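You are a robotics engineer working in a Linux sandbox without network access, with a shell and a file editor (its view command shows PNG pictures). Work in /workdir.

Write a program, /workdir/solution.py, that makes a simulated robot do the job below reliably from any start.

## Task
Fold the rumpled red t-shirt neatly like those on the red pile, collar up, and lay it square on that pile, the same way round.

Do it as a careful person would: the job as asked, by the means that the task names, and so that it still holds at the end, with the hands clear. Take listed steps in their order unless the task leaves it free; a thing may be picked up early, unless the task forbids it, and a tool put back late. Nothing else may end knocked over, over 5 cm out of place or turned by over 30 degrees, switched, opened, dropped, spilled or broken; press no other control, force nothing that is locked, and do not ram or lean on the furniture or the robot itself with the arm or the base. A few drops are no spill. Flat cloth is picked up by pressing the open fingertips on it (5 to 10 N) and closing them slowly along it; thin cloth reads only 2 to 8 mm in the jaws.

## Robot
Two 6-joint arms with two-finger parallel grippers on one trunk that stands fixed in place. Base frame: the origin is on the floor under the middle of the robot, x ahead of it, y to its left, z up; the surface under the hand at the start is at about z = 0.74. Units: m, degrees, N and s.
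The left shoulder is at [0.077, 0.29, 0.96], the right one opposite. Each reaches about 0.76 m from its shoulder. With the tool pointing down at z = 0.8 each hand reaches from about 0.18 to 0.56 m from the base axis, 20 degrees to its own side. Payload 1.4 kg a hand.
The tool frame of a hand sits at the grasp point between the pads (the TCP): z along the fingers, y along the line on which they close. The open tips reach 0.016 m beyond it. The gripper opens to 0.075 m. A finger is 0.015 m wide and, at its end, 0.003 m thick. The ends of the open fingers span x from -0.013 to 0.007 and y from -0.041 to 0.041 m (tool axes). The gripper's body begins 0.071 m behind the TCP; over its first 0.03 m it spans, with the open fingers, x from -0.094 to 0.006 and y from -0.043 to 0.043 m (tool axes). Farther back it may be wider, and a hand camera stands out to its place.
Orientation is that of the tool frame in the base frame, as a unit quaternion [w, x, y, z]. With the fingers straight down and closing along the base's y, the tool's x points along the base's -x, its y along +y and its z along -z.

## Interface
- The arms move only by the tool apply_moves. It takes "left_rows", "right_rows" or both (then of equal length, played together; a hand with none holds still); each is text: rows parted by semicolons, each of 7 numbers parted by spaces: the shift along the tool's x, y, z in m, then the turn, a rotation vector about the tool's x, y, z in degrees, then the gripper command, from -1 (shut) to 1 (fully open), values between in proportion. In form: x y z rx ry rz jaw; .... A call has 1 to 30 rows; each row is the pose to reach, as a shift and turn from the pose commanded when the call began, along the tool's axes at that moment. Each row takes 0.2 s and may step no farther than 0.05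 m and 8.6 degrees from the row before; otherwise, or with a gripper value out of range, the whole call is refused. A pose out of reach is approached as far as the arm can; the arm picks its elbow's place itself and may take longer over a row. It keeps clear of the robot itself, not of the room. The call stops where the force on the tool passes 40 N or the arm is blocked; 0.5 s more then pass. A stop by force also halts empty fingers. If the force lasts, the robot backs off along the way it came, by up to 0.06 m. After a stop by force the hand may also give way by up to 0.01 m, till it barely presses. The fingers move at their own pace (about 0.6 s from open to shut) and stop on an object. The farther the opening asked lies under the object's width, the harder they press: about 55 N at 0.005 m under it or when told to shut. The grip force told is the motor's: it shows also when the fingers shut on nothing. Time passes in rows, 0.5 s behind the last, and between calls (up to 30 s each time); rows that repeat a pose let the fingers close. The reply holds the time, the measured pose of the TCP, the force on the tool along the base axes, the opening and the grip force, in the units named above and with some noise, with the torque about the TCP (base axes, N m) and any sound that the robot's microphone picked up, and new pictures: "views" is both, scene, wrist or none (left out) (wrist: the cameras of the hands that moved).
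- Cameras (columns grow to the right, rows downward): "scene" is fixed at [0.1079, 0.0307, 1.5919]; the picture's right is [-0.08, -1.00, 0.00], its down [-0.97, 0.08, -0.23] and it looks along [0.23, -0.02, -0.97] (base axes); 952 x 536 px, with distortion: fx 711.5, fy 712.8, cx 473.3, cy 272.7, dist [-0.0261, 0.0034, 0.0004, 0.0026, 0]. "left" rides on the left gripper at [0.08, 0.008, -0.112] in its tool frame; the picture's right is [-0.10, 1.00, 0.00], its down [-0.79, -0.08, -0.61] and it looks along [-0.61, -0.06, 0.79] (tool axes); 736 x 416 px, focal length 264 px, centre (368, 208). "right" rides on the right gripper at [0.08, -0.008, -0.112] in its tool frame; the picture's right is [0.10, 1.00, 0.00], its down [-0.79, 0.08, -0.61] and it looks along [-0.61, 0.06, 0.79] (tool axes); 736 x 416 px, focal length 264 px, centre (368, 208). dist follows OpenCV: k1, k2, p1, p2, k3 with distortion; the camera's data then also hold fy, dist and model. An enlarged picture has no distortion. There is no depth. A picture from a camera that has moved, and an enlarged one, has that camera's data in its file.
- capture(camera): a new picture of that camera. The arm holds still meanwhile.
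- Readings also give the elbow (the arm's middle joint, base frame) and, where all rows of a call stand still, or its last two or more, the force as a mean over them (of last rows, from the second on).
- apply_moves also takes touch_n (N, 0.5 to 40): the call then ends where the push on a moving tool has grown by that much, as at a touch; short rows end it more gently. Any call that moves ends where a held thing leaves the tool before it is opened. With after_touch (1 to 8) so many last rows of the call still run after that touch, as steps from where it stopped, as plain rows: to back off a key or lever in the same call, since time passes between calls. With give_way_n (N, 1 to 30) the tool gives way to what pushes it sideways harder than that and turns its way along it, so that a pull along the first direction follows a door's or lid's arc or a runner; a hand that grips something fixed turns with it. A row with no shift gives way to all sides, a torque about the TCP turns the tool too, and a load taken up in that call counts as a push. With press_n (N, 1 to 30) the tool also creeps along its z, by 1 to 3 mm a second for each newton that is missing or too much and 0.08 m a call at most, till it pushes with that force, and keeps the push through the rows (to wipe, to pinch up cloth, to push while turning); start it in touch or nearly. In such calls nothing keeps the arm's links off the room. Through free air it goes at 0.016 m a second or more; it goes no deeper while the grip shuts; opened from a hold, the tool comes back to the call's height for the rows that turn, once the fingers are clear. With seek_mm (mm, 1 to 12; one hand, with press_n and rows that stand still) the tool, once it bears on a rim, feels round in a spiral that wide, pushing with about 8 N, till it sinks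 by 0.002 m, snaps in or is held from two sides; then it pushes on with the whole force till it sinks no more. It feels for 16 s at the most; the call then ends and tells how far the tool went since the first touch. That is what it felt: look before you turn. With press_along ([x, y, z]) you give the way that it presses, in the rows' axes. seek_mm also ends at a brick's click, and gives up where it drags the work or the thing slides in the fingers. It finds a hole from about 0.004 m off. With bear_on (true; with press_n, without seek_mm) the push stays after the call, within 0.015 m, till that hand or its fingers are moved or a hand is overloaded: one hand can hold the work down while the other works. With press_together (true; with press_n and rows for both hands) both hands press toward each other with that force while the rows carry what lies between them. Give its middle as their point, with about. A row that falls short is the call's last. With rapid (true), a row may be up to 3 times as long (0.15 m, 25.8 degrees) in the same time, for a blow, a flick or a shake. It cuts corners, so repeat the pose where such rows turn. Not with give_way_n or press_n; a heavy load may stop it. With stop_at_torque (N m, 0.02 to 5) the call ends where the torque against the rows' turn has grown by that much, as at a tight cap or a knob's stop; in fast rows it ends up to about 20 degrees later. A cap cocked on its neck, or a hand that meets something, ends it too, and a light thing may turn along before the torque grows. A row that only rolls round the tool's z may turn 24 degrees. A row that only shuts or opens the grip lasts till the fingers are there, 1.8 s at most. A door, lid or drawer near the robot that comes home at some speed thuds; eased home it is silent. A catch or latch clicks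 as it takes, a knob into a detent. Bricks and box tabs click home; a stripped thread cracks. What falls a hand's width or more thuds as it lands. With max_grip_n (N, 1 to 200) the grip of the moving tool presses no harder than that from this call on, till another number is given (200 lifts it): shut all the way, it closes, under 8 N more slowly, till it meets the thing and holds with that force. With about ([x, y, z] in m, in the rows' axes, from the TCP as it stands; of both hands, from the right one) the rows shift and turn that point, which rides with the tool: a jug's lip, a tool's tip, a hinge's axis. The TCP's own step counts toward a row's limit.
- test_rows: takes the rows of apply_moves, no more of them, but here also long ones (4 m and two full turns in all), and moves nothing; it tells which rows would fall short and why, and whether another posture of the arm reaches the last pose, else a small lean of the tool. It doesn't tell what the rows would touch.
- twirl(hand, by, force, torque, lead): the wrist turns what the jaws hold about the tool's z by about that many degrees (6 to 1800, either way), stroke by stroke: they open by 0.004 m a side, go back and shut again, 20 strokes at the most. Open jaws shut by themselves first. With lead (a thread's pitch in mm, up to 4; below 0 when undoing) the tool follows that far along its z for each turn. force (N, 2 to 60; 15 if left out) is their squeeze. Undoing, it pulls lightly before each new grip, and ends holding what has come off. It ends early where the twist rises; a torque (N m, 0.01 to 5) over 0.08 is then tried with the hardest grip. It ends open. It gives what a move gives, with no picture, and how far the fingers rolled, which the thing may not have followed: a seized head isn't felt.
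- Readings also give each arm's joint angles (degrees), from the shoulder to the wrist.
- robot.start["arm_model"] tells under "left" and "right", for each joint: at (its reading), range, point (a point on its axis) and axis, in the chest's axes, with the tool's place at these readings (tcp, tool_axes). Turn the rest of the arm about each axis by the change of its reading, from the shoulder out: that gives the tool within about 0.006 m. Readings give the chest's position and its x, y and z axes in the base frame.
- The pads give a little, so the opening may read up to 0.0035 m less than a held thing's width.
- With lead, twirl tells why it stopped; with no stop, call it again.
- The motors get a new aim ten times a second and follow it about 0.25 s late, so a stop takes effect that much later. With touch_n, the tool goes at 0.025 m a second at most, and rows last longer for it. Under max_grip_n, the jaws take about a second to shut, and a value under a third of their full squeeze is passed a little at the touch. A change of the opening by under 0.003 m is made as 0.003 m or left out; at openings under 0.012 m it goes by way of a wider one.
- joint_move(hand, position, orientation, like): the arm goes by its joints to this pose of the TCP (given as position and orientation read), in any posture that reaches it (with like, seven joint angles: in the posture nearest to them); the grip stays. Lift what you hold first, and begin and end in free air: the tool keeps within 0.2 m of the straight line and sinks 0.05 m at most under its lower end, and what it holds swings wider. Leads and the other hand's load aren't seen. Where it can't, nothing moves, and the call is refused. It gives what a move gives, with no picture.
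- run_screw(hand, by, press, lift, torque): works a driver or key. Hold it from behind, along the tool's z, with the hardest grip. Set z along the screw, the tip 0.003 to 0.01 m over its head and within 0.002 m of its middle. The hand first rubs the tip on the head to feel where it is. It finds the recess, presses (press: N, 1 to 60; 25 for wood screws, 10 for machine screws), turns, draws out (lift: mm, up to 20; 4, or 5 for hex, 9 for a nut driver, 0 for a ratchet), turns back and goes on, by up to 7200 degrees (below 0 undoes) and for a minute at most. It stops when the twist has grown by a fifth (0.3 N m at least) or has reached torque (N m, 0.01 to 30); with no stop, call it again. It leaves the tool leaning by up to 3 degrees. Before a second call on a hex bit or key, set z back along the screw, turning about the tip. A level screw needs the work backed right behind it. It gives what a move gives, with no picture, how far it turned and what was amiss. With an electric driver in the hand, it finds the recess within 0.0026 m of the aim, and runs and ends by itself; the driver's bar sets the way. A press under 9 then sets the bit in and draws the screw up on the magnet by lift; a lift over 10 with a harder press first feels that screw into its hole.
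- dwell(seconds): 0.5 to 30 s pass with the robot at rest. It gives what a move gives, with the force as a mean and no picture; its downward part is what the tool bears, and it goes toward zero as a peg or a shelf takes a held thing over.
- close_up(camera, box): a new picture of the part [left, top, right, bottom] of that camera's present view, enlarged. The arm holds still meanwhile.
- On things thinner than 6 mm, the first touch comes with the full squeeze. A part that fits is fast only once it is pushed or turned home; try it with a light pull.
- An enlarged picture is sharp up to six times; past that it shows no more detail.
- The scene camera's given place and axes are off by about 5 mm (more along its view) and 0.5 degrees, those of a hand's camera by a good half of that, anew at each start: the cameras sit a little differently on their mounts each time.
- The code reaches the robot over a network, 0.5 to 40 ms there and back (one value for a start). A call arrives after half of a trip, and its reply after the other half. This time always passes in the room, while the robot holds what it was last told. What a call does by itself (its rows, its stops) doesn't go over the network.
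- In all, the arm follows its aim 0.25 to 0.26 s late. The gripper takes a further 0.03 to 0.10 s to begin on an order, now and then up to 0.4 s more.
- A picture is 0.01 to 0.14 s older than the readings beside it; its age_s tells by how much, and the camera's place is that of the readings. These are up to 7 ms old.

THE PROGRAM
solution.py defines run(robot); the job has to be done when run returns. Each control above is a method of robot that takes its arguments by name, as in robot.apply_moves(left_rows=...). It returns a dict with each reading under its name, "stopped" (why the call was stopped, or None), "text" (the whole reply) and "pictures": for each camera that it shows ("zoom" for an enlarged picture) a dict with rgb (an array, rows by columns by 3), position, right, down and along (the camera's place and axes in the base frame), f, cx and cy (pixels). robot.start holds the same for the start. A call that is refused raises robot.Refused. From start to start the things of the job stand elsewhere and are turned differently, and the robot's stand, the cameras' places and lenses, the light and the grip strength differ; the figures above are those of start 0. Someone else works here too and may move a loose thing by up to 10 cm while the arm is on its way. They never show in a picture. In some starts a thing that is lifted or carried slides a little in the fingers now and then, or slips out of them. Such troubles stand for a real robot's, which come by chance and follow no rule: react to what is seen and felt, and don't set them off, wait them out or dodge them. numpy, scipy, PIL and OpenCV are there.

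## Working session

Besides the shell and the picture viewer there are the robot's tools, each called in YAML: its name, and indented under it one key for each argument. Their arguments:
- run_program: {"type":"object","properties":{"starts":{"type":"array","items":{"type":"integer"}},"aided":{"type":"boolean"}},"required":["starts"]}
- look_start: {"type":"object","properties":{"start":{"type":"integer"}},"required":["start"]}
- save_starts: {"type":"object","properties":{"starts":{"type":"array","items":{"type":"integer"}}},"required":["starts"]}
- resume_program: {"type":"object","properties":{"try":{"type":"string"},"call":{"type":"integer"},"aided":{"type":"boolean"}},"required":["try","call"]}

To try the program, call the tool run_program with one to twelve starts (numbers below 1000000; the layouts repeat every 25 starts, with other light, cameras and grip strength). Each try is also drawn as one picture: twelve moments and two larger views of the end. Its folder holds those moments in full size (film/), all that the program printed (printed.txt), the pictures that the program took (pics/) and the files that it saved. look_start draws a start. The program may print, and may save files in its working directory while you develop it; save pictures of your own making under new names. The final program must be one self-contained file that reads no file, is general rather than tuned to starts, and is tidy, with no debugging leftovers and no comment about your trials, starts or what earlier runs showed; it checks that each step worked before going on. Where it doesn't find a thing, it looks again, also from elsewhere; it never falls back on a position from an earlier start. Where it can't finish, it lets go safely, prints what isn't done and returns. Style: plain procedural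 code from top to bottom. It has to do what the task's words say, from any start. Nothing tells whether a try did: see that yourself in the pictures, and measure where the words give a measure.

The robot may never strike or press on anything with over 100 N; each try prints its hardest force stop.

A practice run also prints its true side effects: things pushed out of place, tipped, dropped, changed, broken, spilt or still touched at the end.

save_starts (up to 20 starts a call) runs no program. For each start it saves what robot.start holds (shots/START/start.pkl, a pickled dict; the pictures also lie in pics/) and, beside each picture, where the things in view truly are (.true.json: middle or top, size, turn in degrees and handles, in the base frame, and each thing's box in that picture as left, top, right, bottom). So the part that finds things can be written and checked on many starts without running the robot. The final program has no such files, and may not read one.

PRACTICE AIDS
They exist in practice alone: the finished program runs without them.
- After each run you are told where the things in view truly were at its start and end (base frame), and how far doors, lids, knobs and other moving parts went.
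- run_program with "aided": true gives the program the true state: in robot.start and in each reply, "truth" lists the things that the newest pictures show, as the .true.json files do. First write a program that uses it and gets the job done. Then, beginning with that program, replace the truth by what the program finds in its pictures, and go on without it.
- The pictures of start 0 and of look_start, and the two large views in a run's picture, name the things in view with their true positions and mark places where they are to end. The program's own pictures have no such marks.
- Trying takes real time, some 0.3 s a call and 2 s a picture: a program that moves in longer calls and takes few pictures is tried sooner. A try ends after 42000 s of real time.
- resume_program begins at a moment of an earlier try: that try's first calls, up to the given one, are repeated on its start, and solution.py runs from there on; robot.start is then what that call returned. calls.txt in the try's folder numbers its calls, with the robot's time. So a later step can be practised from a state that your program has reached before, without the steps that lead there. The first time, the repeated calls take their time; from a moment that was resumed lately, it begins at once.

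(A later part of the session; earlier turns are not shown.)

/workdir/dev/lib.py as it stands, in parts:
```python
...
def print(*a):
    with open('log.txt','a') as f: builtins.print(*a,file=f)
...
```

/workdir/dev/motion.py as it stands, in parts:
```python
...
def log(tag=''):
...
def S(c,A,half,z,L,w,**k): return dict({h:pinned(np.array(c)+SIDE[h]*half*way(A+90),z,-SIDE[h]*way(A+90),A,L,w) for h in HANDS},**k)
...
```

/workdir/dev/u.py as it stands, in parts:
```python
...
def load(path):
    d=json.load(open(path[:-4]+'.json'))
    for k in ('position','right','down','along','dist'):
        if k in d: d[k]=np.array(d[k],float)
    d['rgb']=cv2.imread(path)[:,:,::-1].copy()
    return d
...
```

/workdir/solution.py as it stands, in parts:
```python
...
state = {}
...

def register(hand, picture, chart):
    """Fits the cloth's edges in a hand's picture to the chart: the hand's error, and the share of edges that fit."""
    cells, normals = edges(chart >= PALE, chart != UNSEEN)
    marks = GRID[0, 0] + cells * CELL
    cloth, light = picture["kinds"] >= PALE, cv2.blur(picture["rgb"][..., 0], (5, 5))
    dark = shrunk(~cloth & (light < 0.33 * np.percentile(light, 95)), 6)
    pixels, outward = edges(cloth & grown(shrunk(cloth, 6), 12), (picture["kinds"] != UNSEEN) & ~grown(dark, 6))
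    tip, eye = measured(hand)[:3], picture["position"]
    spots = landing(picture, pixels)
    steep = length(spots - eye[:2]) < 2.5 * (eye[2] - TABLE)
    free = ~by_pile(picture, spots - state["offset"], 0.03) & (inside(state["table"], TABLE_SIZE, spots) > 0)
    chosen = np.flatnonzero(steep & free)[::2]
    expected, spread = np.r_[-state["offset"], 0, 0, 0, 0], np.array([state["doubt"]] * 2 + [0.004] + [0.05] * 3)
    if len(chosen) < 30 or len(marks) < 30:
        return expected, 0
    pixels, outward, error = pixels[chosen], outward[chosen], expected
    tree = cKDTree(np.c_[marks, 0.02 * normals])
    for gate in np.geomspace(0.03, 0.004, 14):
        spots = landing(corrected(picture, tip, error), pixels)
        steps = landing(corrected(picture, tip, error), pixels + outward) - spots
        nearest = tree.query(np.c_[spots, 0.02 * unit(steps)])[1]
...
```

View /workdir/pics/a.png

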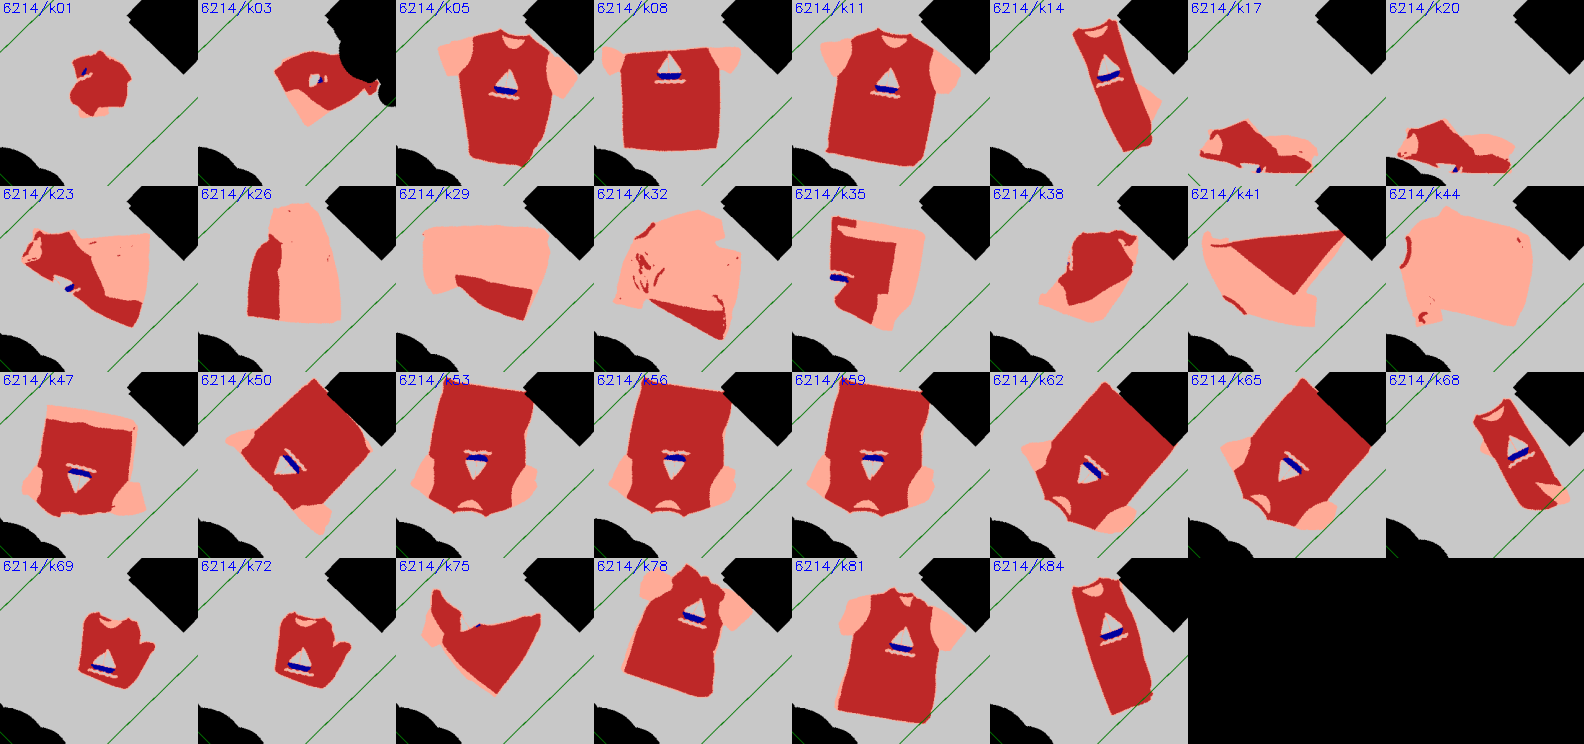

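```bash
cd /workdir; awk '/DOUBLE BACK/{n++} n==1' runs/063_start6214/log.txt | head -36 | dev/f 250; echo; awk '/SIDES/{n++} n==1' runs/063_start6214/log.txt | head -30 | dev/f 250;  echo;  awk '/DOUBLE BACK/{n++} n==2' runs/063_start6214/log.txt | awk '/CUFFS/{p=1} p' | head -30 | dev/f 250
```

```text
[908|130.6] DOUBLE BACK [.472 .211 17.058]
[908|130.6] plan [.437 .201 17.058] -> [.33 .26 -22.5] side 1 cost .4
[908|130.6] stance {'left': ([107 9 -29]) 'right': ([77 8 34])} [(3 3) (32 27) (4 3) (32 27)]
[910|134.9] |l [.432 .264 .801] [107 11 -30] e=[3 -2 1] F=[-2.0 -.7 2.2] w=.0505 |r [.462 .165 .805] [78 10 40] e=[1 5 5] F=[.7 .6 3.0] w=.0487 
[911|135.6] |l [.432 .263 .791] [107 10 -29] e=[3 -2 1] F=[2.0 1.5 -.8] w=.0505 |r [.462 .164 .792] [77 8 34] e=[1 4 2] F=[-9.5 -9.5 .7] w=.0487 
[922|136.8] |l [.433 .263 .752] [107 10 -29] e=[4 -2 1] F=[-2.8 .0 1.1] w=.0505 |r [.463 .167 .761] [78 8 35] e=[2 7 8] F=[7.5 5.7 4.9] w=.0487 
[932|137.6] |l [.433 .263 .749] [107 10 -29] e=[4 -2 1] F=[-2.0 .8 2.0] w=.0505 
[940|138.3] |l [.433 .264 .747] [107 10 -29] e=[3 -2 2] F=[-.5 .1 1.7] w=.0505 
[949|139.0] |l [.433 .263 .744] [107 10 -29] e=[4 -3 2] F=[-.5 .2 1.4] w=.0505 
[958|139.7] |l [.433 .263 .741] [107 10 -29] e=[4 -3 1] F=[.4 .8 1.4] w=.0505 
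[966|140.4] |l [.433 .263 .739] [107 10 -29] e=[4 -3 2] F=[-5.0 .1 7.3] w=.0505 
[976|141.2] |l [.433 .262 .739] [107 10 -30] e=[4 -3 3] F=[-4.2 1.2 6.5] w=.0505 
[1009|142.8] |l [.427 .258 .738] [107 8 -30] e=[-3 -5 1] F=[.1 .9 .6] w=.0 |r [.462 .169 .762] [78 7 36] e=[1 10 9] F=[5.3 5.7 3.1] w=.005 
[1023|143.6] |l [.433 .262 .766] [107 10 -30] e=[3 -4 1] F=[3.5 .7 -2.8] w=.0 |r [.461 .167 .768] [78 7 35] e=[-1 6 3] F=[-8.9 -7.4 1.0] w=.005 
[1039|144.7] |l [.439 .263 .765] [107 10 -29] e=[3 -2 -1] F=[3.3 1.2 -2.5] w=.0601 
[1053|145.8] |l [.439 .263 .752] [107 10 -29] e=[3 -2 1] F=[-.6 -.7 2.3] w=.0601 
[1063|146.5] |l [.439 .263 .749] [107 10 -29] e=[3 -3 1] F=[-3.7 -1.5 2.4] w=.0601 
[1071|147.3] |l [.44 .263 .746] [107 10 -29] e=[4 -3 1] F=[-1.6 .9 1.5] w=.0601 
[1079|148.0] |l [.44 .262 .744] [107 10 -29] e=[4 -3 1] F=[-2.1 .1 3.4] w=.0601 
[1087|148.7] |l [.44 .263 .742] [107 10 -29] e=[3 -3 1] F=[2.5 .8 -1.7] w=.0601 
[1094|149.4] |l [.44 .262 .739] [107 10 -29] e=[3 -3 2] F=[-.3 .3 5.2] w=.0598 
[1101|150.1] |l [.44 .262 .739] [107 10 -30] e=[4 -3 4] F=[-4.8 1.8 8.6] w=.0601 
[1111|151.2] |l [.43 .257 .738] [107 7 -31] e=[-6 -6 2] F=[-1.3 3.0 2.7] w=.0 
[1118|152.1] |l [.44 .262 .766] [107 10 -29] e=[3 -3 1] F=[4.4 1.4 -3.5] w=.0 
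[1129|153.2] |l [.446 .263 .765] [107 9 -29] e=[3 -2 -1] F=[1.1 .2 -1.3] w=.0601 
[1139|154.3] |l [.447 .263 .753] [107 9 -29] e=[4 -2 2] F=[-.5 .6 1.9] w=.0601 
[1145|155.0] |l [.447 .263 .751] [107 9 -29] e=[4 -2 2] F=[-1.2 .2 2.1] w=.0601 
[1151|155.7] |l [.447 .263 .749] [107 9 -29] e=[4 -2 2] F=[.9 .7 .6] w=.0601 
[1158|156.5] |l [.447 .263 .745] [107 9 -29] e=[3 -2 1] F=[-.1 .1 1.2] w=.0601 
[1164|157.2] |l [.447 .263 .743] [107 10 -29] e=[4 -2 1] F=[.3 -.2 2.0] w=.0601 
[1171|157.9] |l [.447 .263 .74] [107 10 -29] e=[4 -2 1] F=[-1.2 .0 2.5] w=.0601 
[1177|158.6] |l [.447 .263 .739] [107 9 -29] e=[4 -2 2] F=[-2.9 .4 4.8] w=.0601 
[1183|159.4] |l [.447 .262 .739] [107 10 -30] e=[4 -3 4] F=[-3.6 2.3 7.6] w=.0601 
[1197|161.0] |l [.445 .26 .738] [107 9 -30] e=[1 -4 2] F=[-.2 1.9 2.1] w=.0 
[1204|161.7] |l [.446 .263 .766] [107 10 -29] e=[3 -2 1] F=[4.4 1.4 -3.4] w=.0 
[1214|166.4] |l [.199 .558 .955] [108 1 -.] e=[-1 -2 -5] F=[-.2 .0 -1.1] w=.0341 |r [.147 -.578 .961] [-4 . .] e=[7 2 1] F=[1.2 -4.4 2.0] w=.0338 

[684|94.5] SIDES [.431 .291 -10.258] {'left': ([.574 .19]) 'right': ([.205 .252])} 5.607880698590768 20.10903805404253
[684|94.5] stance {'left': ([-10 25 -4]) 'right': ([123 -25 31])} [(15 13) (14 11) (186 86) (192 92)]
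[684|94.5] !! arms .001
[687|99.5] |l [.585 .203 .801] [-9 30 -10] e=[. -1 1] F=[-.8 -1.4 2.4] w=.0366 |r [.217 .279 .802] [126 -20 40] e=[-. -. 2] F=[.7 .0 1.5] w=.0369 
[687|99.5] register left offset [.008 .012 -.001] [1.7 -1.2 -1.2] fit 1.0
[688|99.5] register right offset [.01 .015 -.] [-.2 .1 -.1] fit .25
[689|100.5] |l [.58 .203 .791] [-10 24 -6] e=[. -. 1] F=[-8.6 2.5 1.0] w=.0366 |r [.22 .273 .791] [124 -23 36] e=[. -. 1] F=[.1 2.1 1.4] w=.0369 
[697|101.9] |l [.579 .203 .75] [-10 24 -6] e=[-. -. 1] F=[-.1 .3 1.4] w=.0366 |r [.217 .278 .765] [124 -26 33] e=[-2 5 11] F=[-2.8 -8.0 9.8] w=.0366 
[702|102.6] |l [.579 .203 .748] [-10 24 -6] e=[. -. 2] F=[1.2 -.5 1.7] w=.0366 
[708|103.4] |l [.579 .203 .745] [-10 24 -6] e=[-1 -. 1] F=[-.1 .6 1.0] w=.0366 
[714|104.1] |l [.579 .203 .742] [-10 24 -6] e=[-. -. 1] F=[-3.2 .6 2.3] w=.0366 
[720|104.8] |l [.58 .204 .742] [-10 24 -6] e=[1 . 3] F=[4.4 -1.3 1.4] w=.0366 
[727|105.5] |l [.581 .203 .741] [-10 25 -6] e=[2 -. 4] F=[1.3 -.9 4.6] w=.0366 
[737|106.7] |l [.583 .205 .741] [-10 25 -6] e=[5 1 3] F=[3.6 -1.7 3.2] w=.0037 |r [.221 .28 .765] [125 -26 34] e=[1 9 10] F=[-1.8 -5.7 4.5] w=.0015 
[743|107.4] |l [.578 .205 .762] [-10 24 -6] e=[-1 2 -3] F=[.3 .0 -3.1] w=.0037 |r [.22 .275 .766] [124 -26 32] e=[1 2 1] F=[-4.2 -8.9 .9] w=.0015 
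[752|108.5] |r [.217 .275 .769] [124 -26 32] e=[-3 3 3] F=[-3.9 -9.8 1.1] w=.0477 
[760|109.6] |r [.218 .279 .766] [124 -26 33] e=[-2 6 12] F=[-4.7 -9.6 11.8] w=.0474 
[769|110.8] |r [.222 .281 .765] [125 -26 34] e=[1 10 10] F=[-4.5 -9.1 5.3] w=.0015 
[775|111.5] |r [.22 .275 .766] [124 -25 32] e=[. 2 1] F=[-5.8 -9.9 1.3] w=.0015 
[785|112.8] |r [.218 .275 .77] [124 -26 32] e=[-1 3 4] F=[3.3 5.3 .7] w=.058 
[791|113.9] |r [.218 .28 .767] [124 -26 33] e=[-2 7 13] F=[-1.0 -3.9 11.1] w=.0577 
[801|115.1] |r [.221 .283 .765] [125 -26 34] e=[. 12 10] F=[-3.4 -7.0 5.1] w=.0015 
[808|115.8] |r [.22 .275 .767] [124 -25 32] e=[1 2 2] F=[1.9 2.3 -.3] w=.0015 
[808|115.8] !! arms -.019
[818|117.0] |l [.591 .199 .812] [-5 26 -10] e=[. . .] F=[1.1 -.6 -1.9] w=.0037 |r [.227 .243 .811] [139 -15 28] e=[. . .] F=[3.9 6.5 -.2] w=.0015 ['right hand out of reach approached as far as the arm can: row 3 (row 3: the arm would meet the other a
[818|117.0] !! arms -.016
[824|117.7] |l [.596 .196 .844] [-1 28 -11] e=[. . .] F=[-2.7 -.7 -2.6] w=.0037 |r [.228 .238 .816] [140 -14 28] e=[. . .] F=[3.0 6.6 -1.3] w=.0015 ['right hand out of reach approached as far as the arm can: row 1 (row 1: the arm would meet the other
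[824|117.7] !! arms -.011
[880|124.5] |l [.615 .286 .827] [18 30 -1] e=[-2 -2 1] F=[-4.9 -.3 .4] w=.0034 |r [.256 .198 .83] [175 -9 21] e=[3 7 4] F=[-2.7 -7.9 1.0] w=.0015 
[896|125.8] |l [.64 .2 .756] [17 30 -1] e=[-. -1 3] F=[-12.4 2.4 1.1] w=.0034 |r [.281 .111 .757] [166 -9 1] e=[5 8 3] F=[-4.0 -6.6 2.0] w=.0015 

[4067|679.0] CUFFS {'left': ([.524 .293]) 'right': ([.496 .166])} 4.545525580295567 [0 0]
[4067|679.0] plan [.507 .227 -14.428] -> [.555 .3 -7.5] side -1 cost 11.9
[4068|679.0] stance {'left': ([-9 5 -1]) 'right': ([19 35 20])} [(14 5) (55 46) (35 25) (76 65)]
[4070|683.5] |l [.547 .346 .801] [-9 11 .] e=[3 1 1] F=[-8.2 -.5 -.1] w=.0174 |r [.486 .136 .797] [16 29 20] e=[-3 4 -3] F=[7.4 7.1 -1.0] w=.0192 
[4070|683.5] register left offset [.008 .005 .] [1.6 -.5 -2.1] fit .77
[4071|683.5] register right offset [.009 .011 -.001] [1.6 .5 -.4] fit .44
[4076|684.8] |l [.535 .302 .79] [-9 6 -1] e=[3 3 .] F=[-10.3 -.1 .2] w=.0174 |r [.489 .166 .786] [19 34 21] e=[-4 3 -4] F=[-7.8 -9.2 2.0] w=.0192 
[4085|686.1] |l [.536 .302 .745] [-8 6 -1] e=[4 4 1] F=[.4 .0 2.3] w=.0174 |r [.494 .171 .759] [19 35 22] e=[1 8 5] F=[-4.1 -4.4 8.9] w=.0192 
[4091|686.8] |l [.536 .301 .743] [-8 6 -1] e=[4 3 2] F=[-.8 -.1 2.0] w=.0174 
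[4096|687.5] |l [.535 .302 .742] [-8 6 -1] e=[3 3 3] F=[3.6 -.3 4.1] w=.0174 
[4101|688.3] |l [.535 .301 .742] [-8 5 -1] e=[3 3 5] F=[7.5 -.4 6.0] w=.0174 
[4115|689.5] |l [.535 .303 .742] [-9 6 -1] e=[5 4 3] F=[-6.1 -.2 5.0] w=.0 |r [.496 .173 .76] [19 36 22] e=[5 10 5] F=[-6.8 -7.9 3.8] w=.0009 
[4137|690.2] |l [.535 .302 .763] [-9 6 -1] e=[3 3 -2] F=[-7.0 .2 -.1] w=.0 |r [.493 .167 .763] [19 35 21] e=[-. 4 -2] F=[-2.0 -1.3 -.2] w=.0009 
[4162|691.9] |l [.53 .297 .763] [-9 5 -1] e=[4 3 -3] F=[.9 .3 -2.4] w=.0279 |r [.486 .171 .762] [19 35 21] e=[-2 3 -4] F=[.2 -.2 -2.2] w=.0276 
[4172|693.2] |l [.53 .298 .745] [-9 5 -1] e=[4 3 2] F=[-3.8 .5 2.4] w=.0279 |r [.487 .17 .758] [19 35 20] e=[-1 2 4] F=[-2.5 -1.4 10.9] w=.0276 
[4175|693.9] |l [.53 .298 .744] [-9 5 -1] e=[4 3 2] F=[-3.1 .4 2.7] w=.0279 
[4179|694.6] |l [.53 .298 .743] [-9 5 -1] e=[4 3 3] F=[-5.5 -.2 5.1] w=.0279 
[4188|695.7] |l [.53 .299 .743] [-9 6 -1] e=[6 4 2] F=[-8.1 .5 5.1] w=.0022 |r [.491 .176 .761] [19 36 22] e=[5 9 6] F=[4.5 5.1 3.9] w=.0009 
[4194|696.5] |l [.529 .298 .763] [-9 5 -1] e=[3 3 -2] F=[-.6 .1 -1.4] w=.0022 |r [.487 .171 .763] [19 35 21] e=[-1 3 -2] F=[-5.8 -6.8 1.7] w=.0009 
[4201|697.6] |r [.483 .176 .763] [19 35 21] e=[. 4 -3] F=[4.2 6.2 -1.9] w=.0384 
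[4208|698.7] |r [.482 .176 .759] [19 35 21] e=[-. 4 5] F=[.4 3.4 10.6] w=.0384 
[4236|700.3] |r [.484 .178 .76] [19 36 21] e=[3 6 5] F=[.2 -.1 5.8] w=.0009 
[4259|701.0] |r [.483 .176 .764] [19 35 21] e=[-. 3 -1] F=[3.3 4.8 -.5] w=.0009 
[4277|705.8] |l [.201 .561 .957] [-8 1 .] e=[1 1 -3] F=[-.9 .7 -.5] w=.0344 |r [.148 -.581 .964] [-4 -1 -.] e=[8 -1 4] F=[.6 -1.0 .0] w=.0338 
[4279|705.8] strip? [.363 .252 -19.15] [.367 .269 -12.781] widths [. . . . . . .182 .201 .213 .226 .237] ends [-.049 .177] neck [.14 .046] []
[4279|705.8] flat? [.139 .033] [. . . .184]
[4279|705.8] SHAKE {'left': ([.508 .306]) 'right': ([.426 .119])} right False .042932
[4279|705.8] plan [.467 .213 -23.663] -> [.555 .3 -7.5] side -1 cost 13.1
[4279|705.8] stance {'left': ([-24 . .]) 'right': ([-9 35 -5])} [(10 2) (16 7) (16 7) (22 12)]
[4281|710.4] |l [.523 .321 .801] [-24 1 .] e=[3 1 1] F=[-10.4 -.1 .6] w=.0313 |r [.43 .121 .798] [-9 9 20] e=[-1 3 -2] F=[1.8 2.1 1.1] w=.031 
```

```bash
cd /workdir; cat > /tmp/th.py <<'E'
import re,glob,sys,numpy as np
np.set_printoptions(precision=0,suppress=True,linewidth=200)
rx=re.compile(r"\|([lr]) \[([^\]]*)\] \[([^\]]*)\] e=\[([^\]]*)\] F=\[([^\]]*)\] w=([\d.]+)")
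f=lambda s:np.array([float(x) for x in s.replace(',',' ').split()])
B={'l':np.array([.06,.3]),'r':np.array([.06,-.3])}
def pinches(p):
    out={'l':[],'r':[]}; last={}; reg={}; step=''
    for l in open(p):
        m=re.search(r"\] (SIDES|HEM|CUFFS|OPEN|SHAKE|DRAW|ONTO|TAKE|DOUBLE)",l)
        if m: step=m.group(1); reg={}
        m=re.search(r"register (\w)\w+ offset \[([^\]]*)\] \[([^\]]*)\] fit ([\d.]+)",l)
        if m: reg[m.group(1)]=(f(m.group(2)),f(m.group(3)),float(m.group(4)))
        for h,pos,ang,e,F,w in rx.findall(l):
            cur=(f(pos),f(ang),f(e),f(F),float(w))
            if h in last and last[h][4]>0.016 and cur[4]<last[h][4]-0.012 and cur[0][2]<.775 and last[h][0][2]<.775:
                q=last[h]; v=q[0][:2]-B[h]; r=np.linalg.norm(v); u=v/r; y=np.radians(q[1][0])
                out[h].append(dict(step=step,r=r,z=(q[0][2]-.74)*1e3,rad=q[1][1:]@u,tan=q[1][1:]@[-u[1],u[0]],along=q[1][1:]@[np.cos(y),np.sin(y)],roll=q[1][0]-np.degrees(np.arctan2(u[1],u[0])),ez=q[2][2],w=cur[4]*1e3,reg=reg.pop(h,None)))
            last[h]=cur
    return out
if __name__=='__main__':
  for p in sum([sorted(glob.glob(f'/workdir/runs/{g}/log.txt')) for g in sys.argv[2:]],[]):
    o=pinches(p)
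    for h in sys.argv[1]:
        print(p.split('start')[1][:4],h)
        for d in o[h][:14]: print(f"   {d['step']:6} r{d['r']*100:3.0f} lean rad{d['rad']:4.0f} tan{d['tan']:4.0f} along{d['along']:4.0f} roll{d['roll']:5.0f} z{d['z']:3.0f} ez{d['ez']:3.0f} w{d['w']:4.1f}",*([d['reg'][0]*1000,d['reg'][1],d['reg'][2]] if d['reg'] else []))
E
python3 /tmp/th.py r 063_start6114 063_start6214 063_start6119 063_start6209 063_start6122 063_start6013 058_start5201
```

```text
6114 r
   OPEN   r 64 lean rad  36 tan   9 along  37 roll   16 z 23 ez 10 w 2.9 [ 2. 38.  3.] [-2.  1. -2.] 0.85
   CUFFS  r 65 lean rad  40 tan  -9 along  41 roll  -15 z 20 ez  6 w 3.2 [ 0. 14.  2.] [-1. -0.  0.] 0.89
   HEM    r 52 lean rad   3 tan   6 along   5 roll  101 z 10 ez  6 w 3.0 [-6. 25.  2.] [-6. -2. -4.] 0.98
   SIDES  r 56 lean rad  11 tan  19 along -22 roll -111 z 20 ez 11 w 3.2 [-7. 21.  1.] [-6.  3. -4.] 0.82
   ONTO   r 63 lean rad  33 tan  25 along  41 roll   42 z 23 ez  9 w25.6 [-7. 22.  2.] [-3.  1. -3.] 0.87
   ONTO   r 63 lean rad  33 tan  25 along  42 roll   43 z 24 ez  9 w 8.6
6214 r
   OPEN   r 64 lean rad  36 tan   8 along  37 roll   15 z 23 ez 11 w 3.4 [ 5. 39.  4.] [-2.  1. -1.] 0.86
   CUFFS  r 55 lean rad  16 tan -12 along  20 roll  -48 z 10 ez  4 w 3.1 [11. 18.  2.] [-4.  0. -1.] 0.97
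   HEM    r 58 lean rad  19 tan  30 along  35 roll   69 z 20 ez  7 w 2.8 [11. 28.  4.] [-3.  1. -3.] 0.58
   SIDES  r 60 lean rad  25 tan  34 along  42 roll   49 z 25 ez 11 w 1.5 [10. 15. -0.] [-0.  0. -0.] 0.25
   SIDES  r 60 lean rad  25 tan  34 along  42 roll   49 z 26 ez 12 w 1.5
   SIDES  r 60 lean rad  25 tan  34 along  42 roll   49 z 27 ez 13 w 1.5
   DOUBLE r 62 lean rad  32 tan  17 along  36 roll   29 z 21 ez  8 w 5.0
   SHAKE  r 50 lean rad   1 tan   1 along  -1 roll -107 z  9 ez  7 w 1.5 [14. 19.  1.] [-3.  2. -1.] 0.42
   SHAKE  r 53 lean rad   7 tan  34 along  35 roll   79 z 19 ez  6 w 0.0 [-1. 12.  3.] [-4. -1. -3.] 0.46
   SHAKE  r 53 lean rad   7 tan  34 along  35 roll   79 z 19 ez  7 w 0.0
   SHAKE  r 54 lean rad   8 tan  34 along  35 roll   78 z 20 ez  8 w 0.0
   SHAKE  r 55 lean rad   7 tan  10 along -12 roll -108 z 16 ez 10 w 2.8 [ 6. 18. -0.] [-4.  0.  2.] 0.74
   SHAKE  r 67 lean rad  42 tan   4 along  42 roll   10 z 22 ez 13 w 1.9 [ 5. 11.  2.] [-1. -2.  1.] 0.57
   SHAKE  r 54 lean rad  14 tan   8 along  16 roll   44 z 13 ez  6 w 2.8 [ 7. 23.  4.] [-3.  3. -4.] 0.92
6119 r
   OPEN   r 62 lean rad  35 tan   9 along  36 roll   18 z 19 ez  8 w 3.1 [ 7. 25.  2.] [-1.  1. -1.] 0.68
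   CUFFS  r 53 lean rad  11 tan -10 along  15 roll  -50 z  9 ez  4 w 2.5 [10.  8.  1.] [-2.  2. -1.] 0.94
   HEM    r 56 lean rad  17 tan  38 along  41 roll   70 z 14 ez  4 w 3.4 [ 9. 14.  2.] [-2.  2. -1.] 0.74
   SIDES  r 61 lean rad  31 tan  31 along  44 roll   50 z 20 ez  6 w 3.1 [ 2. 11.  3.] [ 1. -2.  1.] 0.88
   ONTO   r 62 lean rad  33 tan  24 along  41 roll   40 z 18 ez  8 w 8.1 [ 4. 14.  3.] [-4.  1. -2.] 0.89
6209 r
   OPEN   r 62 lean rad  35 tan   9 along  36 roll   15 z  9 ez  5 w 3.4 [-1.  3.  0.] [-0. -0.  0.] 0.85
   CUFFS  r 51 lean rad   6 tan  -8 along  10 roll  -49 z  4 ez  4 w 1.9 [-1. -2. -1.] [1. 0. 1.] 0.95
   HEM    r 50 lean rad  -4 tan  19 along  19 roll  100 z  5 ez  4 w 4.0 [-5. -6. -0.] [1. 0. 2.] 1.0
   SIDES  r 55 lean rad   9 tan  24 along -26 roll -109 z  6 ez  5 w 3.4 [-1. -8.  0.] [0. 0. 1.] 0.87
   DOUBLE r 59 lean rad  26 tan  32 along  41 roll   52 z  8 ez  6 w 5.6
   CUFFS  r 60 lean rad  31 tan -26 along  40 roll  -42 z  9 ez  5 w 0.0 [-1. -3.  2.] [-2. -1.  2.] 0.79
   CUFFS  r 61 lean rad  31 tan -27 along  41 roll  -43 z  8 ez  5 w 1.9
   CUFFS  r 56 lean rad  19 tan -30 along  35 roll  -61 z  8 ez  5 w 2.8 [-2. -4.  2.] [-2.  1.  1.] 0.79
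   HEM    r 51 lean rad  -3 tan  10 along  10 roll  104 z  5 ez  4 w 2.8 [-4. -4. -0.] [1. 0. 1.] 0.8
   SIDES  r 54 lean rad   9 tan  24 along -26 roll -111 z  6 ez  5 w 2.5 [-4. -8. -0.] [0. 1. 2.] 0.99
   SIDES  r 54 lean rad   9 tan  24 along -26 roll -111 z  7 ez  5 w 3.7
   ONTO   r 59 lean rad  24 tan  34 along  41 roll   54 z  8 ez  8 w 6.8 [-6. -4.  2.] [-1. -0. -0.] 0.93
6122 r
   OPEN   r 54 lean rad  19 tan   6 along  20 roll   18 z  1 ez  5 w 4.8 [  2. -17.  -1.] [0. 0. 0.] 0.89
   CUFFS  r 64 lean rad  41 tan  -3 along  41 roll   -4 z -3 ez  6 w 3.7 [ -5. -11.  -2.] [ 1. -1.  0.] 0.98
   HEM    r 44 lean rad  -5 tan   9 along -10 roll  -63 z  5 ez  4 w 2.9 [ -1. -13.   0.] [2. 0. 2.] 0.91
   SIDES  r 59 lean rad  18 tan  23 along -29 roll -117 z  8 ez  6 w 2.0 [-1. -9. -1.] [ 1. -3.  3.] 0.97
   SIDES  r 59 lean rad  18 tan  22 along -28 roll -117 z 10 ez  6 w 3.2
   ONTO   r 60 lean rad  43 tan  26 along  50 roll   39 z  6 ez  9 w 4.4 [ -0. -14.  -0.] [ 1. -1.  1.] 0.8
6013 r
   OPEN   r 47 lean rad  -1 tan  -1 along  -0 roll  -13 z  8 ez  6 w 3.1 [9. 2. 1.] [ 0.  1. -0.] 0.55
   CUFFS  r 60 lean rad  30 tan  -6 along  31 roll   -6 z  2 ez  5 w 2.6 [ 1. -4.  0.] [ 2.  2. -0.] 1.0
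   HEM    r 43 lean rad  -2 tan  -1 along  -0 roll  -54 z  2 ez  4 w 3.1 [ 6. -4.  1.] [ 2. -1. -0.] 0.97
   SIDES  r 63 lean rad  38 tan -15 along  41 roll  -20 z  3 ez  5 w 3.1 [ 5. -2.  1.] [ 2.  0. -1.] 1.0
   ONTO   r 47 lean rad  17 tan  19 along  26 roll   48 z  1 ez  6 w 7.2 [ 1. -3. -1.] [ 2. -1. -1.] 0.98
   CUFFS  r 47 lean rad  -1 tan  -1 along   0 roll  -48 z  5 ez  4 w 0.0 [ 0. -6. -1.] [ 1. -1.  1.] 0.89
   CUFFS  r 47 lean rad  -1 tan  -1 along   0 roll  -48 z  6 ez  4 w 2.9
   CUFFS  r 65 lean rad  41 tan   6 along  41 roll   11 z  7 ez  6 w 3.6 [ 5. -4.  2.] [ 1.  1. -0.] 0.79
   SHAKE  r 62 lean rad  37 tan -18 along  41 roll  -25 z 11 ez  6 w 1.9 [ 2. -2. -0.] [1. 1. 1.] 0.75
   HEM    r 45 lean rad  -3 tan   4 along  -5 roll  -68 z  4 ez  5 w 3.1 [ 8. -4.  0.] [ 2. -0. -0.] 1.0
   SIDES  r 60 lean rad  33 tan -13 along  36 roll  -20 z  3 ez  5 w 2.6 [ 5. -3. -1.] [ 1. -1. -1.] 0.99
   ONTO   r 46 lean rad  14 tan  21 along  25 roll   53 z  1 ez  5 w16.8 [ 0. -7.  0.] [-0. -2. -1.] 0.93
5201 r
   OPEN   r 41 lean rad  -9 tan   5 along -10 roll  -33 z  3 ez  4 w 2.8 [15. 14.  1.] [-0.  1.  0.] 0.85
   CUFFS  r 63 lean rad  35 tan   8 along  36 roll   11 z 19 ez  6 w 2.4 [22. 15.  3.] [-2. -0.  2.] 0.76
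   HEM    r 36 lean rad   1 tan   2 along   0 roll  -40 z  1 ez  3 w 2.4 [18.  7.  0.] [-2.  1.  3.] 0.94
   SIDES  r 38 lean rad   1 tan  11 along -10 roll  -77 z  3 ez  4 w 3.2 [15.  6.  1.] [-4.  1.  3.] 0.97
   DOUBLE r 52 lean rad   4 tan  21 along -21 roll -100 z  7 ez  6 w 5.3
   CUFFS  r 51 lean rad  10 tan  -3 along  10 roll  -28 z  7 ez  2 w 0.0 [20. 11.  1.] [-3.  1.  4.] 0.96
   CUFFS  r 51 lean rad  10 tan  -3 along  10 roll  -28 z  8 ez  3 w 1.8
   SIDES  r 61 lean rad  35 tan -22 along  41 roll  -33 z 20 ez  6 w 2.4 [20.  3.  1.] [0. 1. 0.] 0.66
   ONTO   r 48 lean rad  15 tan  25 along -29 roll -123 z 16 ez  7 w 6.3 [17.  0.  1.] [-0.  3.  4.] 0.94
```

```bash
cd /workdir; cat > /tmp/rz.py <<'E'
import sys,glob,pickle,re,numpy as np,inspect; sys.path.insert(0,'/workdir'); sys.path.insert(0,'/tmp')
import solution as S, th
from multiprocessing import Pool
src=inspect.getsource(S.register).replace('def register(hand, picture, chart)','def reg(hand, picture, chart, z0, sz)').replace('np.r_[-state["offset"], 0, 0, 0, 0]','np.r_[-state["offset"], z0, 0, 0, 0]').replace('[0.004] + [0.05]','[sz] + [0.05]')
exec(src,S.__dict__)
def one(d):
    o=th.pinches(d+'/log.txt'); R=[]
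    regs=[(m.group(1),th.f(m.group(2)),float(m.group(4))) for m in re.finditer(r"register (\w)\w+ offset \[([^\]]*)\] \[([^\]]*)\] fit ([\d.]+)",open(d+'/log.txt').read())]
    for f,(h,off,fit) in zip(sorted(glob.glob(d+'/k*_aim.pkl'),key=lambda s:int(re.search(r'/k(\d+)',s).group(1))),regs):
        p=[q for q in o[h] if q['reg'] is not None and np.allclose(q['reg'][0],off) and q['reg'][2]==fit]
        if not p: continue
        k=pickle.load(open(f,'rb')); S.state.clear(); S.state.update(k['state']); p=p[0]
        zt=p['z']-3.5-0.13*abs(p['along']); b=S.state['bias'][k['hand']][2]
        row=[zt,b*1000]
        for z0,sz in ((0,.004),(0,.012),(-zt/1000,.003),(-b,.008)):
            e,ft=S.reg(k['hand'],k['picture'],k['chart'],z0,sz); row+=[*(-e[:3]*1000),*np.degrees(e[3:]),ft*100]
        R.append((d[-4:],h,p['step'],row))
    return R
if __name__=='__main__':
    R=sum(Pool(4).map(one,sorted(glob.glob('/workdir/runs/063_*')+glob.glob('/workdir/runs/058_*'))),[])
    pickle.dump(R,open('/tmp/rz.pkl','wb'))
    A=np.array([r[3] for r in R]); np.set_printoptions(precision=0,suppress=True,linewidth=220)
    for r in R:
        if abs(r[3][0])>9: a=np.array(r[3]); print(r[0],r[1],r[2][:5].ljust(5),a[:2],*a[2:].reshape(4,7))
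    big=np.abs(A[:,0])>7
    for i in range(4):
        B=A[:,2+7*i:9+7*i]; print(i,'fit',B[:,6].mean().round(1),B[big,6].mean().round(1),'z rms',np.std(B[:,2]-A[:,0]).round(1),'corr',np.corrcoef(B[:,2],A[:,0])[0,1].round(2),'xy vs true-z',np.abs(B[:,:2]-A[:,16:18]).mean().round(1),np.abs(B[big,:2]-A[big,16:18]).mean().round(1),'tilt',np.abs(B[big,3:5]-A[big,19:21]).mean().round(1))
    print('bias rms',np.std(A[:,1]-A[:,0]),np.std(A[:,0]),len(A))
E
nproc; time python3 /tmp/rz.py
```

```text
2
5014 r OPEN  [15.  0.] [-2. 50.  4. -3.  1. -1. 67.] [-8. 33. 19. -1.  0. -1. 68.] [-11.  37.  16.  -1.   0.  -2.  61.] [-5. 41. 12. -2.  0. -1. 72.]
5014 r CUFFS [11. 14.] [-7. 15.  1.  0.  0.  0. 65.] [ -3.  16.  11.   2.   2.  -0. 100.] [-1. 14. 13. -1. -0. -0. 99.] [-3. 11. 18.  0.  0. -0. 99.]
5014 r SIDES [15.  9.] [-9. 15. -0. -0.  0. -0.  2.] [-12.  16.  19.   0.  -1.   0.  38.] [-11.  15.  16.   0.  -0.   0.  23.] [-12.  16.  19.   0.  -1.   0.  36.]
5014 r ONTO  [15. 14.] [-8. 15.  1. -1. -2.  1. 72.] [-7. 15. 13. -2.  1. -0. 71.] [-7. 15. 16. -2.  2. -1. 81.] [-7. 15. 18. -2.  2. -2. 82.]
5014 r CUFFS [12. 13.] [-3. 20.  3. -2. -2.  2. 77.] [-4. 17. 13. -1. -0.  0. 85.] [-4. 17. 13. -1. -0.  0. 85.] [-4. 16. 15. -0.  0. -0. 92.]
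5014 r SHAKE [13. 14.] [-0. 19.  2. -1. -1.  1. 69.] [ 0. 18. 11. -0.  1. -0. 99.] [-0. 17. 14.  0.  1. -1. 99.] [-0. 17. 15.  1.  2. -1. 99.]
5014 r HEM   [14. 14.] [-5. 21.  2. -1. -1.  0. 83.] [-6. 20.  8. -1. -0. -1. 90.] [-2. 15. 14. -0.  1. -1. 82.] [-3. 16. 12. -0.  1. -1. 85.]
5014 r SIDES [12. 14.] [-18.  21.   3.  -4.   4.  -3.  77.] [-18.  21.  12.  -4.   2.  -3.  93.] [-18.  21.  13.  -4.   2.  -3.  93.] [-18.  21.  17.  -4.   1.  -3.  96.]
5014 r SHAKE [12. 14.] [-5. 20.  5. -2. -2.  2. 81.] [-7. 16. 20.  0.  1. -1. 92.] [-6. 20. 15. -1.  0.  0. 88.] [-7. 16. 21.  0.  1. -1. 92.]
5014 r SIDES [15. 10.] [-12.  20.  -0.  -0.   0.  -0.   0.] [-12.  20.  -0.  -0.   0.  -0.   1.] [-14.  22.  17.   0.  -1.   0.  40.] [-14.  23.  20.   0.  -1.  -0.  43.]
5014 r ONTO  [17.  0.] [-8. 20.  2. -2.  2. -2. 72.] [-9. 18. 18. -2.  3. -3. 87.] [-10.  18.  18.  -2.   3.  -3.  86.] [-10.  18.  10.  -3.   4.  -3.  82.]
5019 r OPEN  [10.  0.] [-1. 31.  2. -1.  1. -1. 81.] [-2. 23. 10. -0.  1. -0. 84.] [-2. 22. 10. -0.  1. -0. 82.] [-1. 27.  7. -1.  1. -0. 83.]
5019 r CUFFS [ 9. 14.] [ 0. 13.  2. -2. -0.  0. 66.] [-1. 10. 10. -1. -0.  0. 71.] [-1. 10. 10. -1. -0.  0. 71.] [-2.  8. 16.  0.  0.  0. 76.]
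5019 r SIDES [9. 8.] [-9. 21.  5. -0. -3.  0. 95.] [-4. 19. 16. -1. -0. -0. 96.] [-8. 20. 12. -1. -2. -0. 94.] [-5. 19. 16. -1. -1. -0. 96.]
5019 r ONTO  [ 9. 14.] [-9. 27.  4. -3.  1. -1. 97.] [ -6.  23.  16.  -1.   2.  -1. 100.] [-7. 25. 11. -2.  1. -1. 99.] [ -5.  21.  18.  -1.   2.  -1. 100.]
5019 r SHAKE [11. 14.] [-8. 20.  5. -1. -0.  0. 98.] [ -9.  16.  12.   0.   1.  -1. 100.] [ -9.  15.  12.   0.   1.  -1. 100.] [ -9.  14.  13.   0.   1.  -1. 100.]
5019 r ONTO  [ 9. 14.] [-7. 26.  3. -3. -0. -1. 98.] [-5. 22. 12. -2.  1. -1. 98.] [-5. 23. 10. -2.  0. -1. 99.] [-4. 20. 16. -2.  1. -1. 97.]
5019 r CUFFS [10.  0.] [-11.  20.   4.  -7.  -3.  -0.  85.] [-12.  20.  20.  -4.  -2.  -1.  87.] [-11.  20.  12.  -6.  -2.  -0.  87.] [-11.  20.  12.  -6.  -2.  -0.  88.]
5019 r SHAKE [11. 14.] [-2. 20.  6. -2.  3. -1. 94.] [-7. 14. 18. -0.  2.  0. 97.] [-5. 16. 13. -1.  2. -0. 97.] [-8. 13. 19. -0.  1.  0. 98.]
5019 r ONTO  [10. 14.] [-7. 24.  4. -3. -0. -1. 97.] [-4. 20. 19. -1.  1. -1. 95.] [-6. 22. 12. -2.  1. -1. 95.] [-3. 19. 20. -1.  2. -1. 96.]
5022 r CUFFS [-11.  -3.] [-7. -4. -3.  2. -2. -0. 97.] [-4. -3. -8.  1. -1.  0. 99.] [ -4.  -2. -11.  -0.  -1.   1.  95.] [-5. -3. -7.  1. -1.  0. 99.]
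5047 r CUFFS [-12.  -4.] [-2. -8. -3.  2. -2. -0. 99.] [-1. -6. -8.  0. -2.  0. 99.] [ -0.  -5. -11.  -1.  -2.   0.  99.] [-1. -6. -8.  0. -2.  0. 99.]
5201 r CUFFS [11. -1.] [22. 15.  3. -2. -0.  2. 76.] [18.  9. 21. -2. -0.  1. 95.] [22. 11. 13. -3.  0.  2. 95.] [20. 11. 17. -3.  1.  2. 94.]
5201 r SIDES [11.  6.] [20.  3.  1.  0.  1.  0. 66.] [21.  6. 14. -2.  2.  2. 97.] [21.  6. 12. -2.  2.  2. 97.] [21.  6. 13. -2.  2.  2. 97.]
6114 r OPEN  [15.  0.] [ 2. 38.  3. -2.  1. -2. 85.] [-1. 21. 18. -0.  1. -1. 84.] [-0. 23. 16. -0.  1. -1. 84.] [ 1. 28. 11. -1.  1. -2. 84.]
6114 r CUFFS [11. 14.] [ 0. 14.  2. -1. -0.  0. 89.] [ 1.  9. 13. -1. -0. -0. 99.] [ 2. 10. 12. -1. -0. -0. 99.] [ 0.  8. 16. -0.  0. -0. 99.]
6114 r SIDES [14.  8.] [-7. 21.  1. -6.  3. -4. 82.] [-8. 20.  8. -6.  2. -4. 90.] [-9. 18. 14. -6.  1. -4. 88.] [-8. 19. 12. -6.  1. -4. 92.]
6114 r ONTO  [14. 14.] [-7. 22.  2. -3.  1. -3. 87.] [-5. 19. 11. -2.  3. -2. 86.] [-5. 18. 14. -1.  3. -2. 84.] [-5. 17. 15. -1.  3. -2. 84.]
6119 r OPEN  [11.  0.] [ 7. 25.  2. -1.  1. -1. 68.] [ 4. 13. 13. -0.  2. -0. 81.] [ 5. 14. 12. -0.  2. -0. 81.] [ 6. 19.  7. -0.  1. -1. 74.]
6119 r SIDES [11. 13.] [ 2. 11.  3.  1. -2.  1. 88.] [ 5. 12. 17.  0. -1.  0. 96.] [ 3. 12. 13.  1. -2.  1. 96.] [ 5. 11. 18.  0. -1.  0. 95.]
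6119 r ONTO  [ 9. 14.] [ 4. 14.  3. -3.  1. -1. 89.] [ 6. 12. 11. -2.  2. -1. 96.] [ 6. 13. 10. -2.  2. -1. 95.] [ 6. 11. 14. -1.  2. -1. 97.]
6122 r CUFFS [-12.  -5.] [ -5. -11.  -2.   1.  -1.   0.  98.] [ -4. -10.  -5.   0.  -1.   1.  99.] [ -3.  -8. -11.  -2.  -1.   1.  96.] [-3. -9. -6.  0. -1.  1. 99.]
6214 r OPEN  [15.  0.] [ 5. 39.  4. -2.  1. -1. 86.] [-4. 26. 16. -1.  1. -1. 89.] [-3. 26. 16. -1.  1. -1. 89.] [ 0. 32. 11. -1.  1. -1. 89.]
6214 r HEM   [12.  9.] [11. 28.  4. -3.  1. -3. 58.] [10. 22. 21. -1.  0. -2. 60.] [11. 25. 14. -2.  1. -3. 65.] [11. 23. 19. -1.  1. -2. 65.]
6214 r SIDES [16. 14.] [10. 15. -0. -0.  0. -0. 25.] [ 9. 18. 21. -0. -1. -0. 81.] [11. 17. 16. -0.  0. -0. 50.] [ 9. 18. 22. -0. -0. -1. 84.]
6214 r SHAKE [11.  7.] [-1. 12.  3. -4. -1. -3. 46.] [-0. 12. 23. -0. -0. -3. 63.] [-2. 15. 13. -4. -1. -2. 63.] [-1. 12. 19. -1. -0. -3. 62.]
6214 r SHAKE [11. 14.] [ 6. 18. -0. -4.  0.  2. 74.] [ 6. 17. -2. -5.  0.  2. 74.] [ 4. 20. 10. -4. -1.  1. 77.] [ 4. 20. 10. -4. -0.  1. 78.]
6214 r SHAKE [13. 14.] [ 5. 11.  2. -1. -2.  1. 57.] [ 5.  8. 11. -0. -0.  0. 93.] [ 5.  7. 13. -0.  0. -0. 93.] [ 5.  7. 15. -0.  1. -1. 98.]
6214 r SHAKE [13. 14.] [ 11.  21.   6.  -2.   3.  -1. 100.] [ 10.  14.  17.  -0.   3.  -2. 100.] [ 10.  15.  15.  -1.   3.  -1. 100.] [  9.  13.  18.  -0.   3.  -2. 100.]
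6214 r SHAKE [16. 14.] [ 12.  26.   7.  -2.   2.  -1. 100.] [ 10.  17.  16.   0.   2.  -1. 100.] [ 10.  16.  17.   0.   2.  -1. 100.] [ 10.  16.  17.   0.   2.  -1. 100.]
6214 r SHAKE [14. 14.] [11. 21.  3. -1. -1.  1. 89.] [10. 20.  8. -0. -1.  0. 98.] [ 9. 16. 14.  0.  0. -0. 94.] [ 9. 17. 12. -0. -0. -0. 96.]
6214 r SHAKE [12. 14.] [ 12.  18.   4.  -1.  -1.   1. 100.] [ 11.  16.  14.   0.   1.  -1. 100.] [ 11.  16.  13.   0.   1.  -1. 100.] [ 10.  14.  16.   1.   1.  -1. 100.]
6214 r SHAKE [16. 14.] [11. 15.  2. -0. -1.  1. 66.] [11. 13. 12.  0.  1. -1. 97.] [11. 12. 16. -0.  2. -1. 99.] [11. 12. 15. -0.  2. -1. 99.]
6214 r CUFFS [10. 14.] [ 9. 11. -1.  2.  1. -0. 44.] [10. 12. -3.  1.  0. -0. 41.] [12. 15. 12. -2. -1.  2. 59.] [10. 14. 20. -1. -0.  1. 65.]
6214 r SHAKE [12. 14.] [14. 14.  4. -1. -1.  1. 78.] [12. 11. 17.  1.  2. -1. 94.] [13. 13. 14.  0.  1. -1. 95.] [11. 10. 18.  1.  2. -1. 94.]
6214 r HEM   [14. 14.] [11. 23.  4. -3.  3. -4. 81.] [10. 19. 21. -0.  1. -3. 79.] [10. 21. 16. -1.  1. -3. 85.] [10. 18. 22. -0.  0. -3. 76.]
6214 r SIDES [16. 14.] [ 5. 20. -1. -1. -1. -3. 58.] [ 1. 20.  6. -4.  2. -4. 81.] [ 0. 23. 16. -5.  2. -4. 83.] [ 0. 22. 16. -5.  2. -4. 83.]
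6214 r ONTO  [13. 14.] [ 5. 18.  1. -1. -2. -0. 83.] [ 7. 17. 12. -2.  1. -2. 97.] [ 7. 17. 14. -2.  1. -2. 97.] [ 8. 16. 16. -2.  2. -2. 99.]
6222 r CUFFS [-11.  -3.] [ 2. -7.  1. -1. -1.  0. 65.] [ 2. -8.  2. -1. -1.  0. 60.] [  0.  -6. -11.  -1.  -1.   0.  66.] [ 2. -7. -0. -1. -1.  0. 64.]
0 fit 87.8 77.8 z rms 5.2 corr 0.59 xy vs true-z 0.9 2.3 tilt 1.0
1 fit 90.1 86.1 z rms 5.2 corr 0.7 xy vs true-z 0.9 1.4 tilt 0.6
2 fit 88.7 84.2 z rms 0.7 corr 0.99 xy vs true-z 0.0 0.0 tilt 0.0
3 fit 90.2 87.5 z rms 5.0 corr 0.78 xy vs true-z 0.8 1.5 tilt 0.5
bias rms 5.251482366241199 5.965931638048792 342
real	0m20.080s
user	0m30.053s
sys	0m3.930s
```

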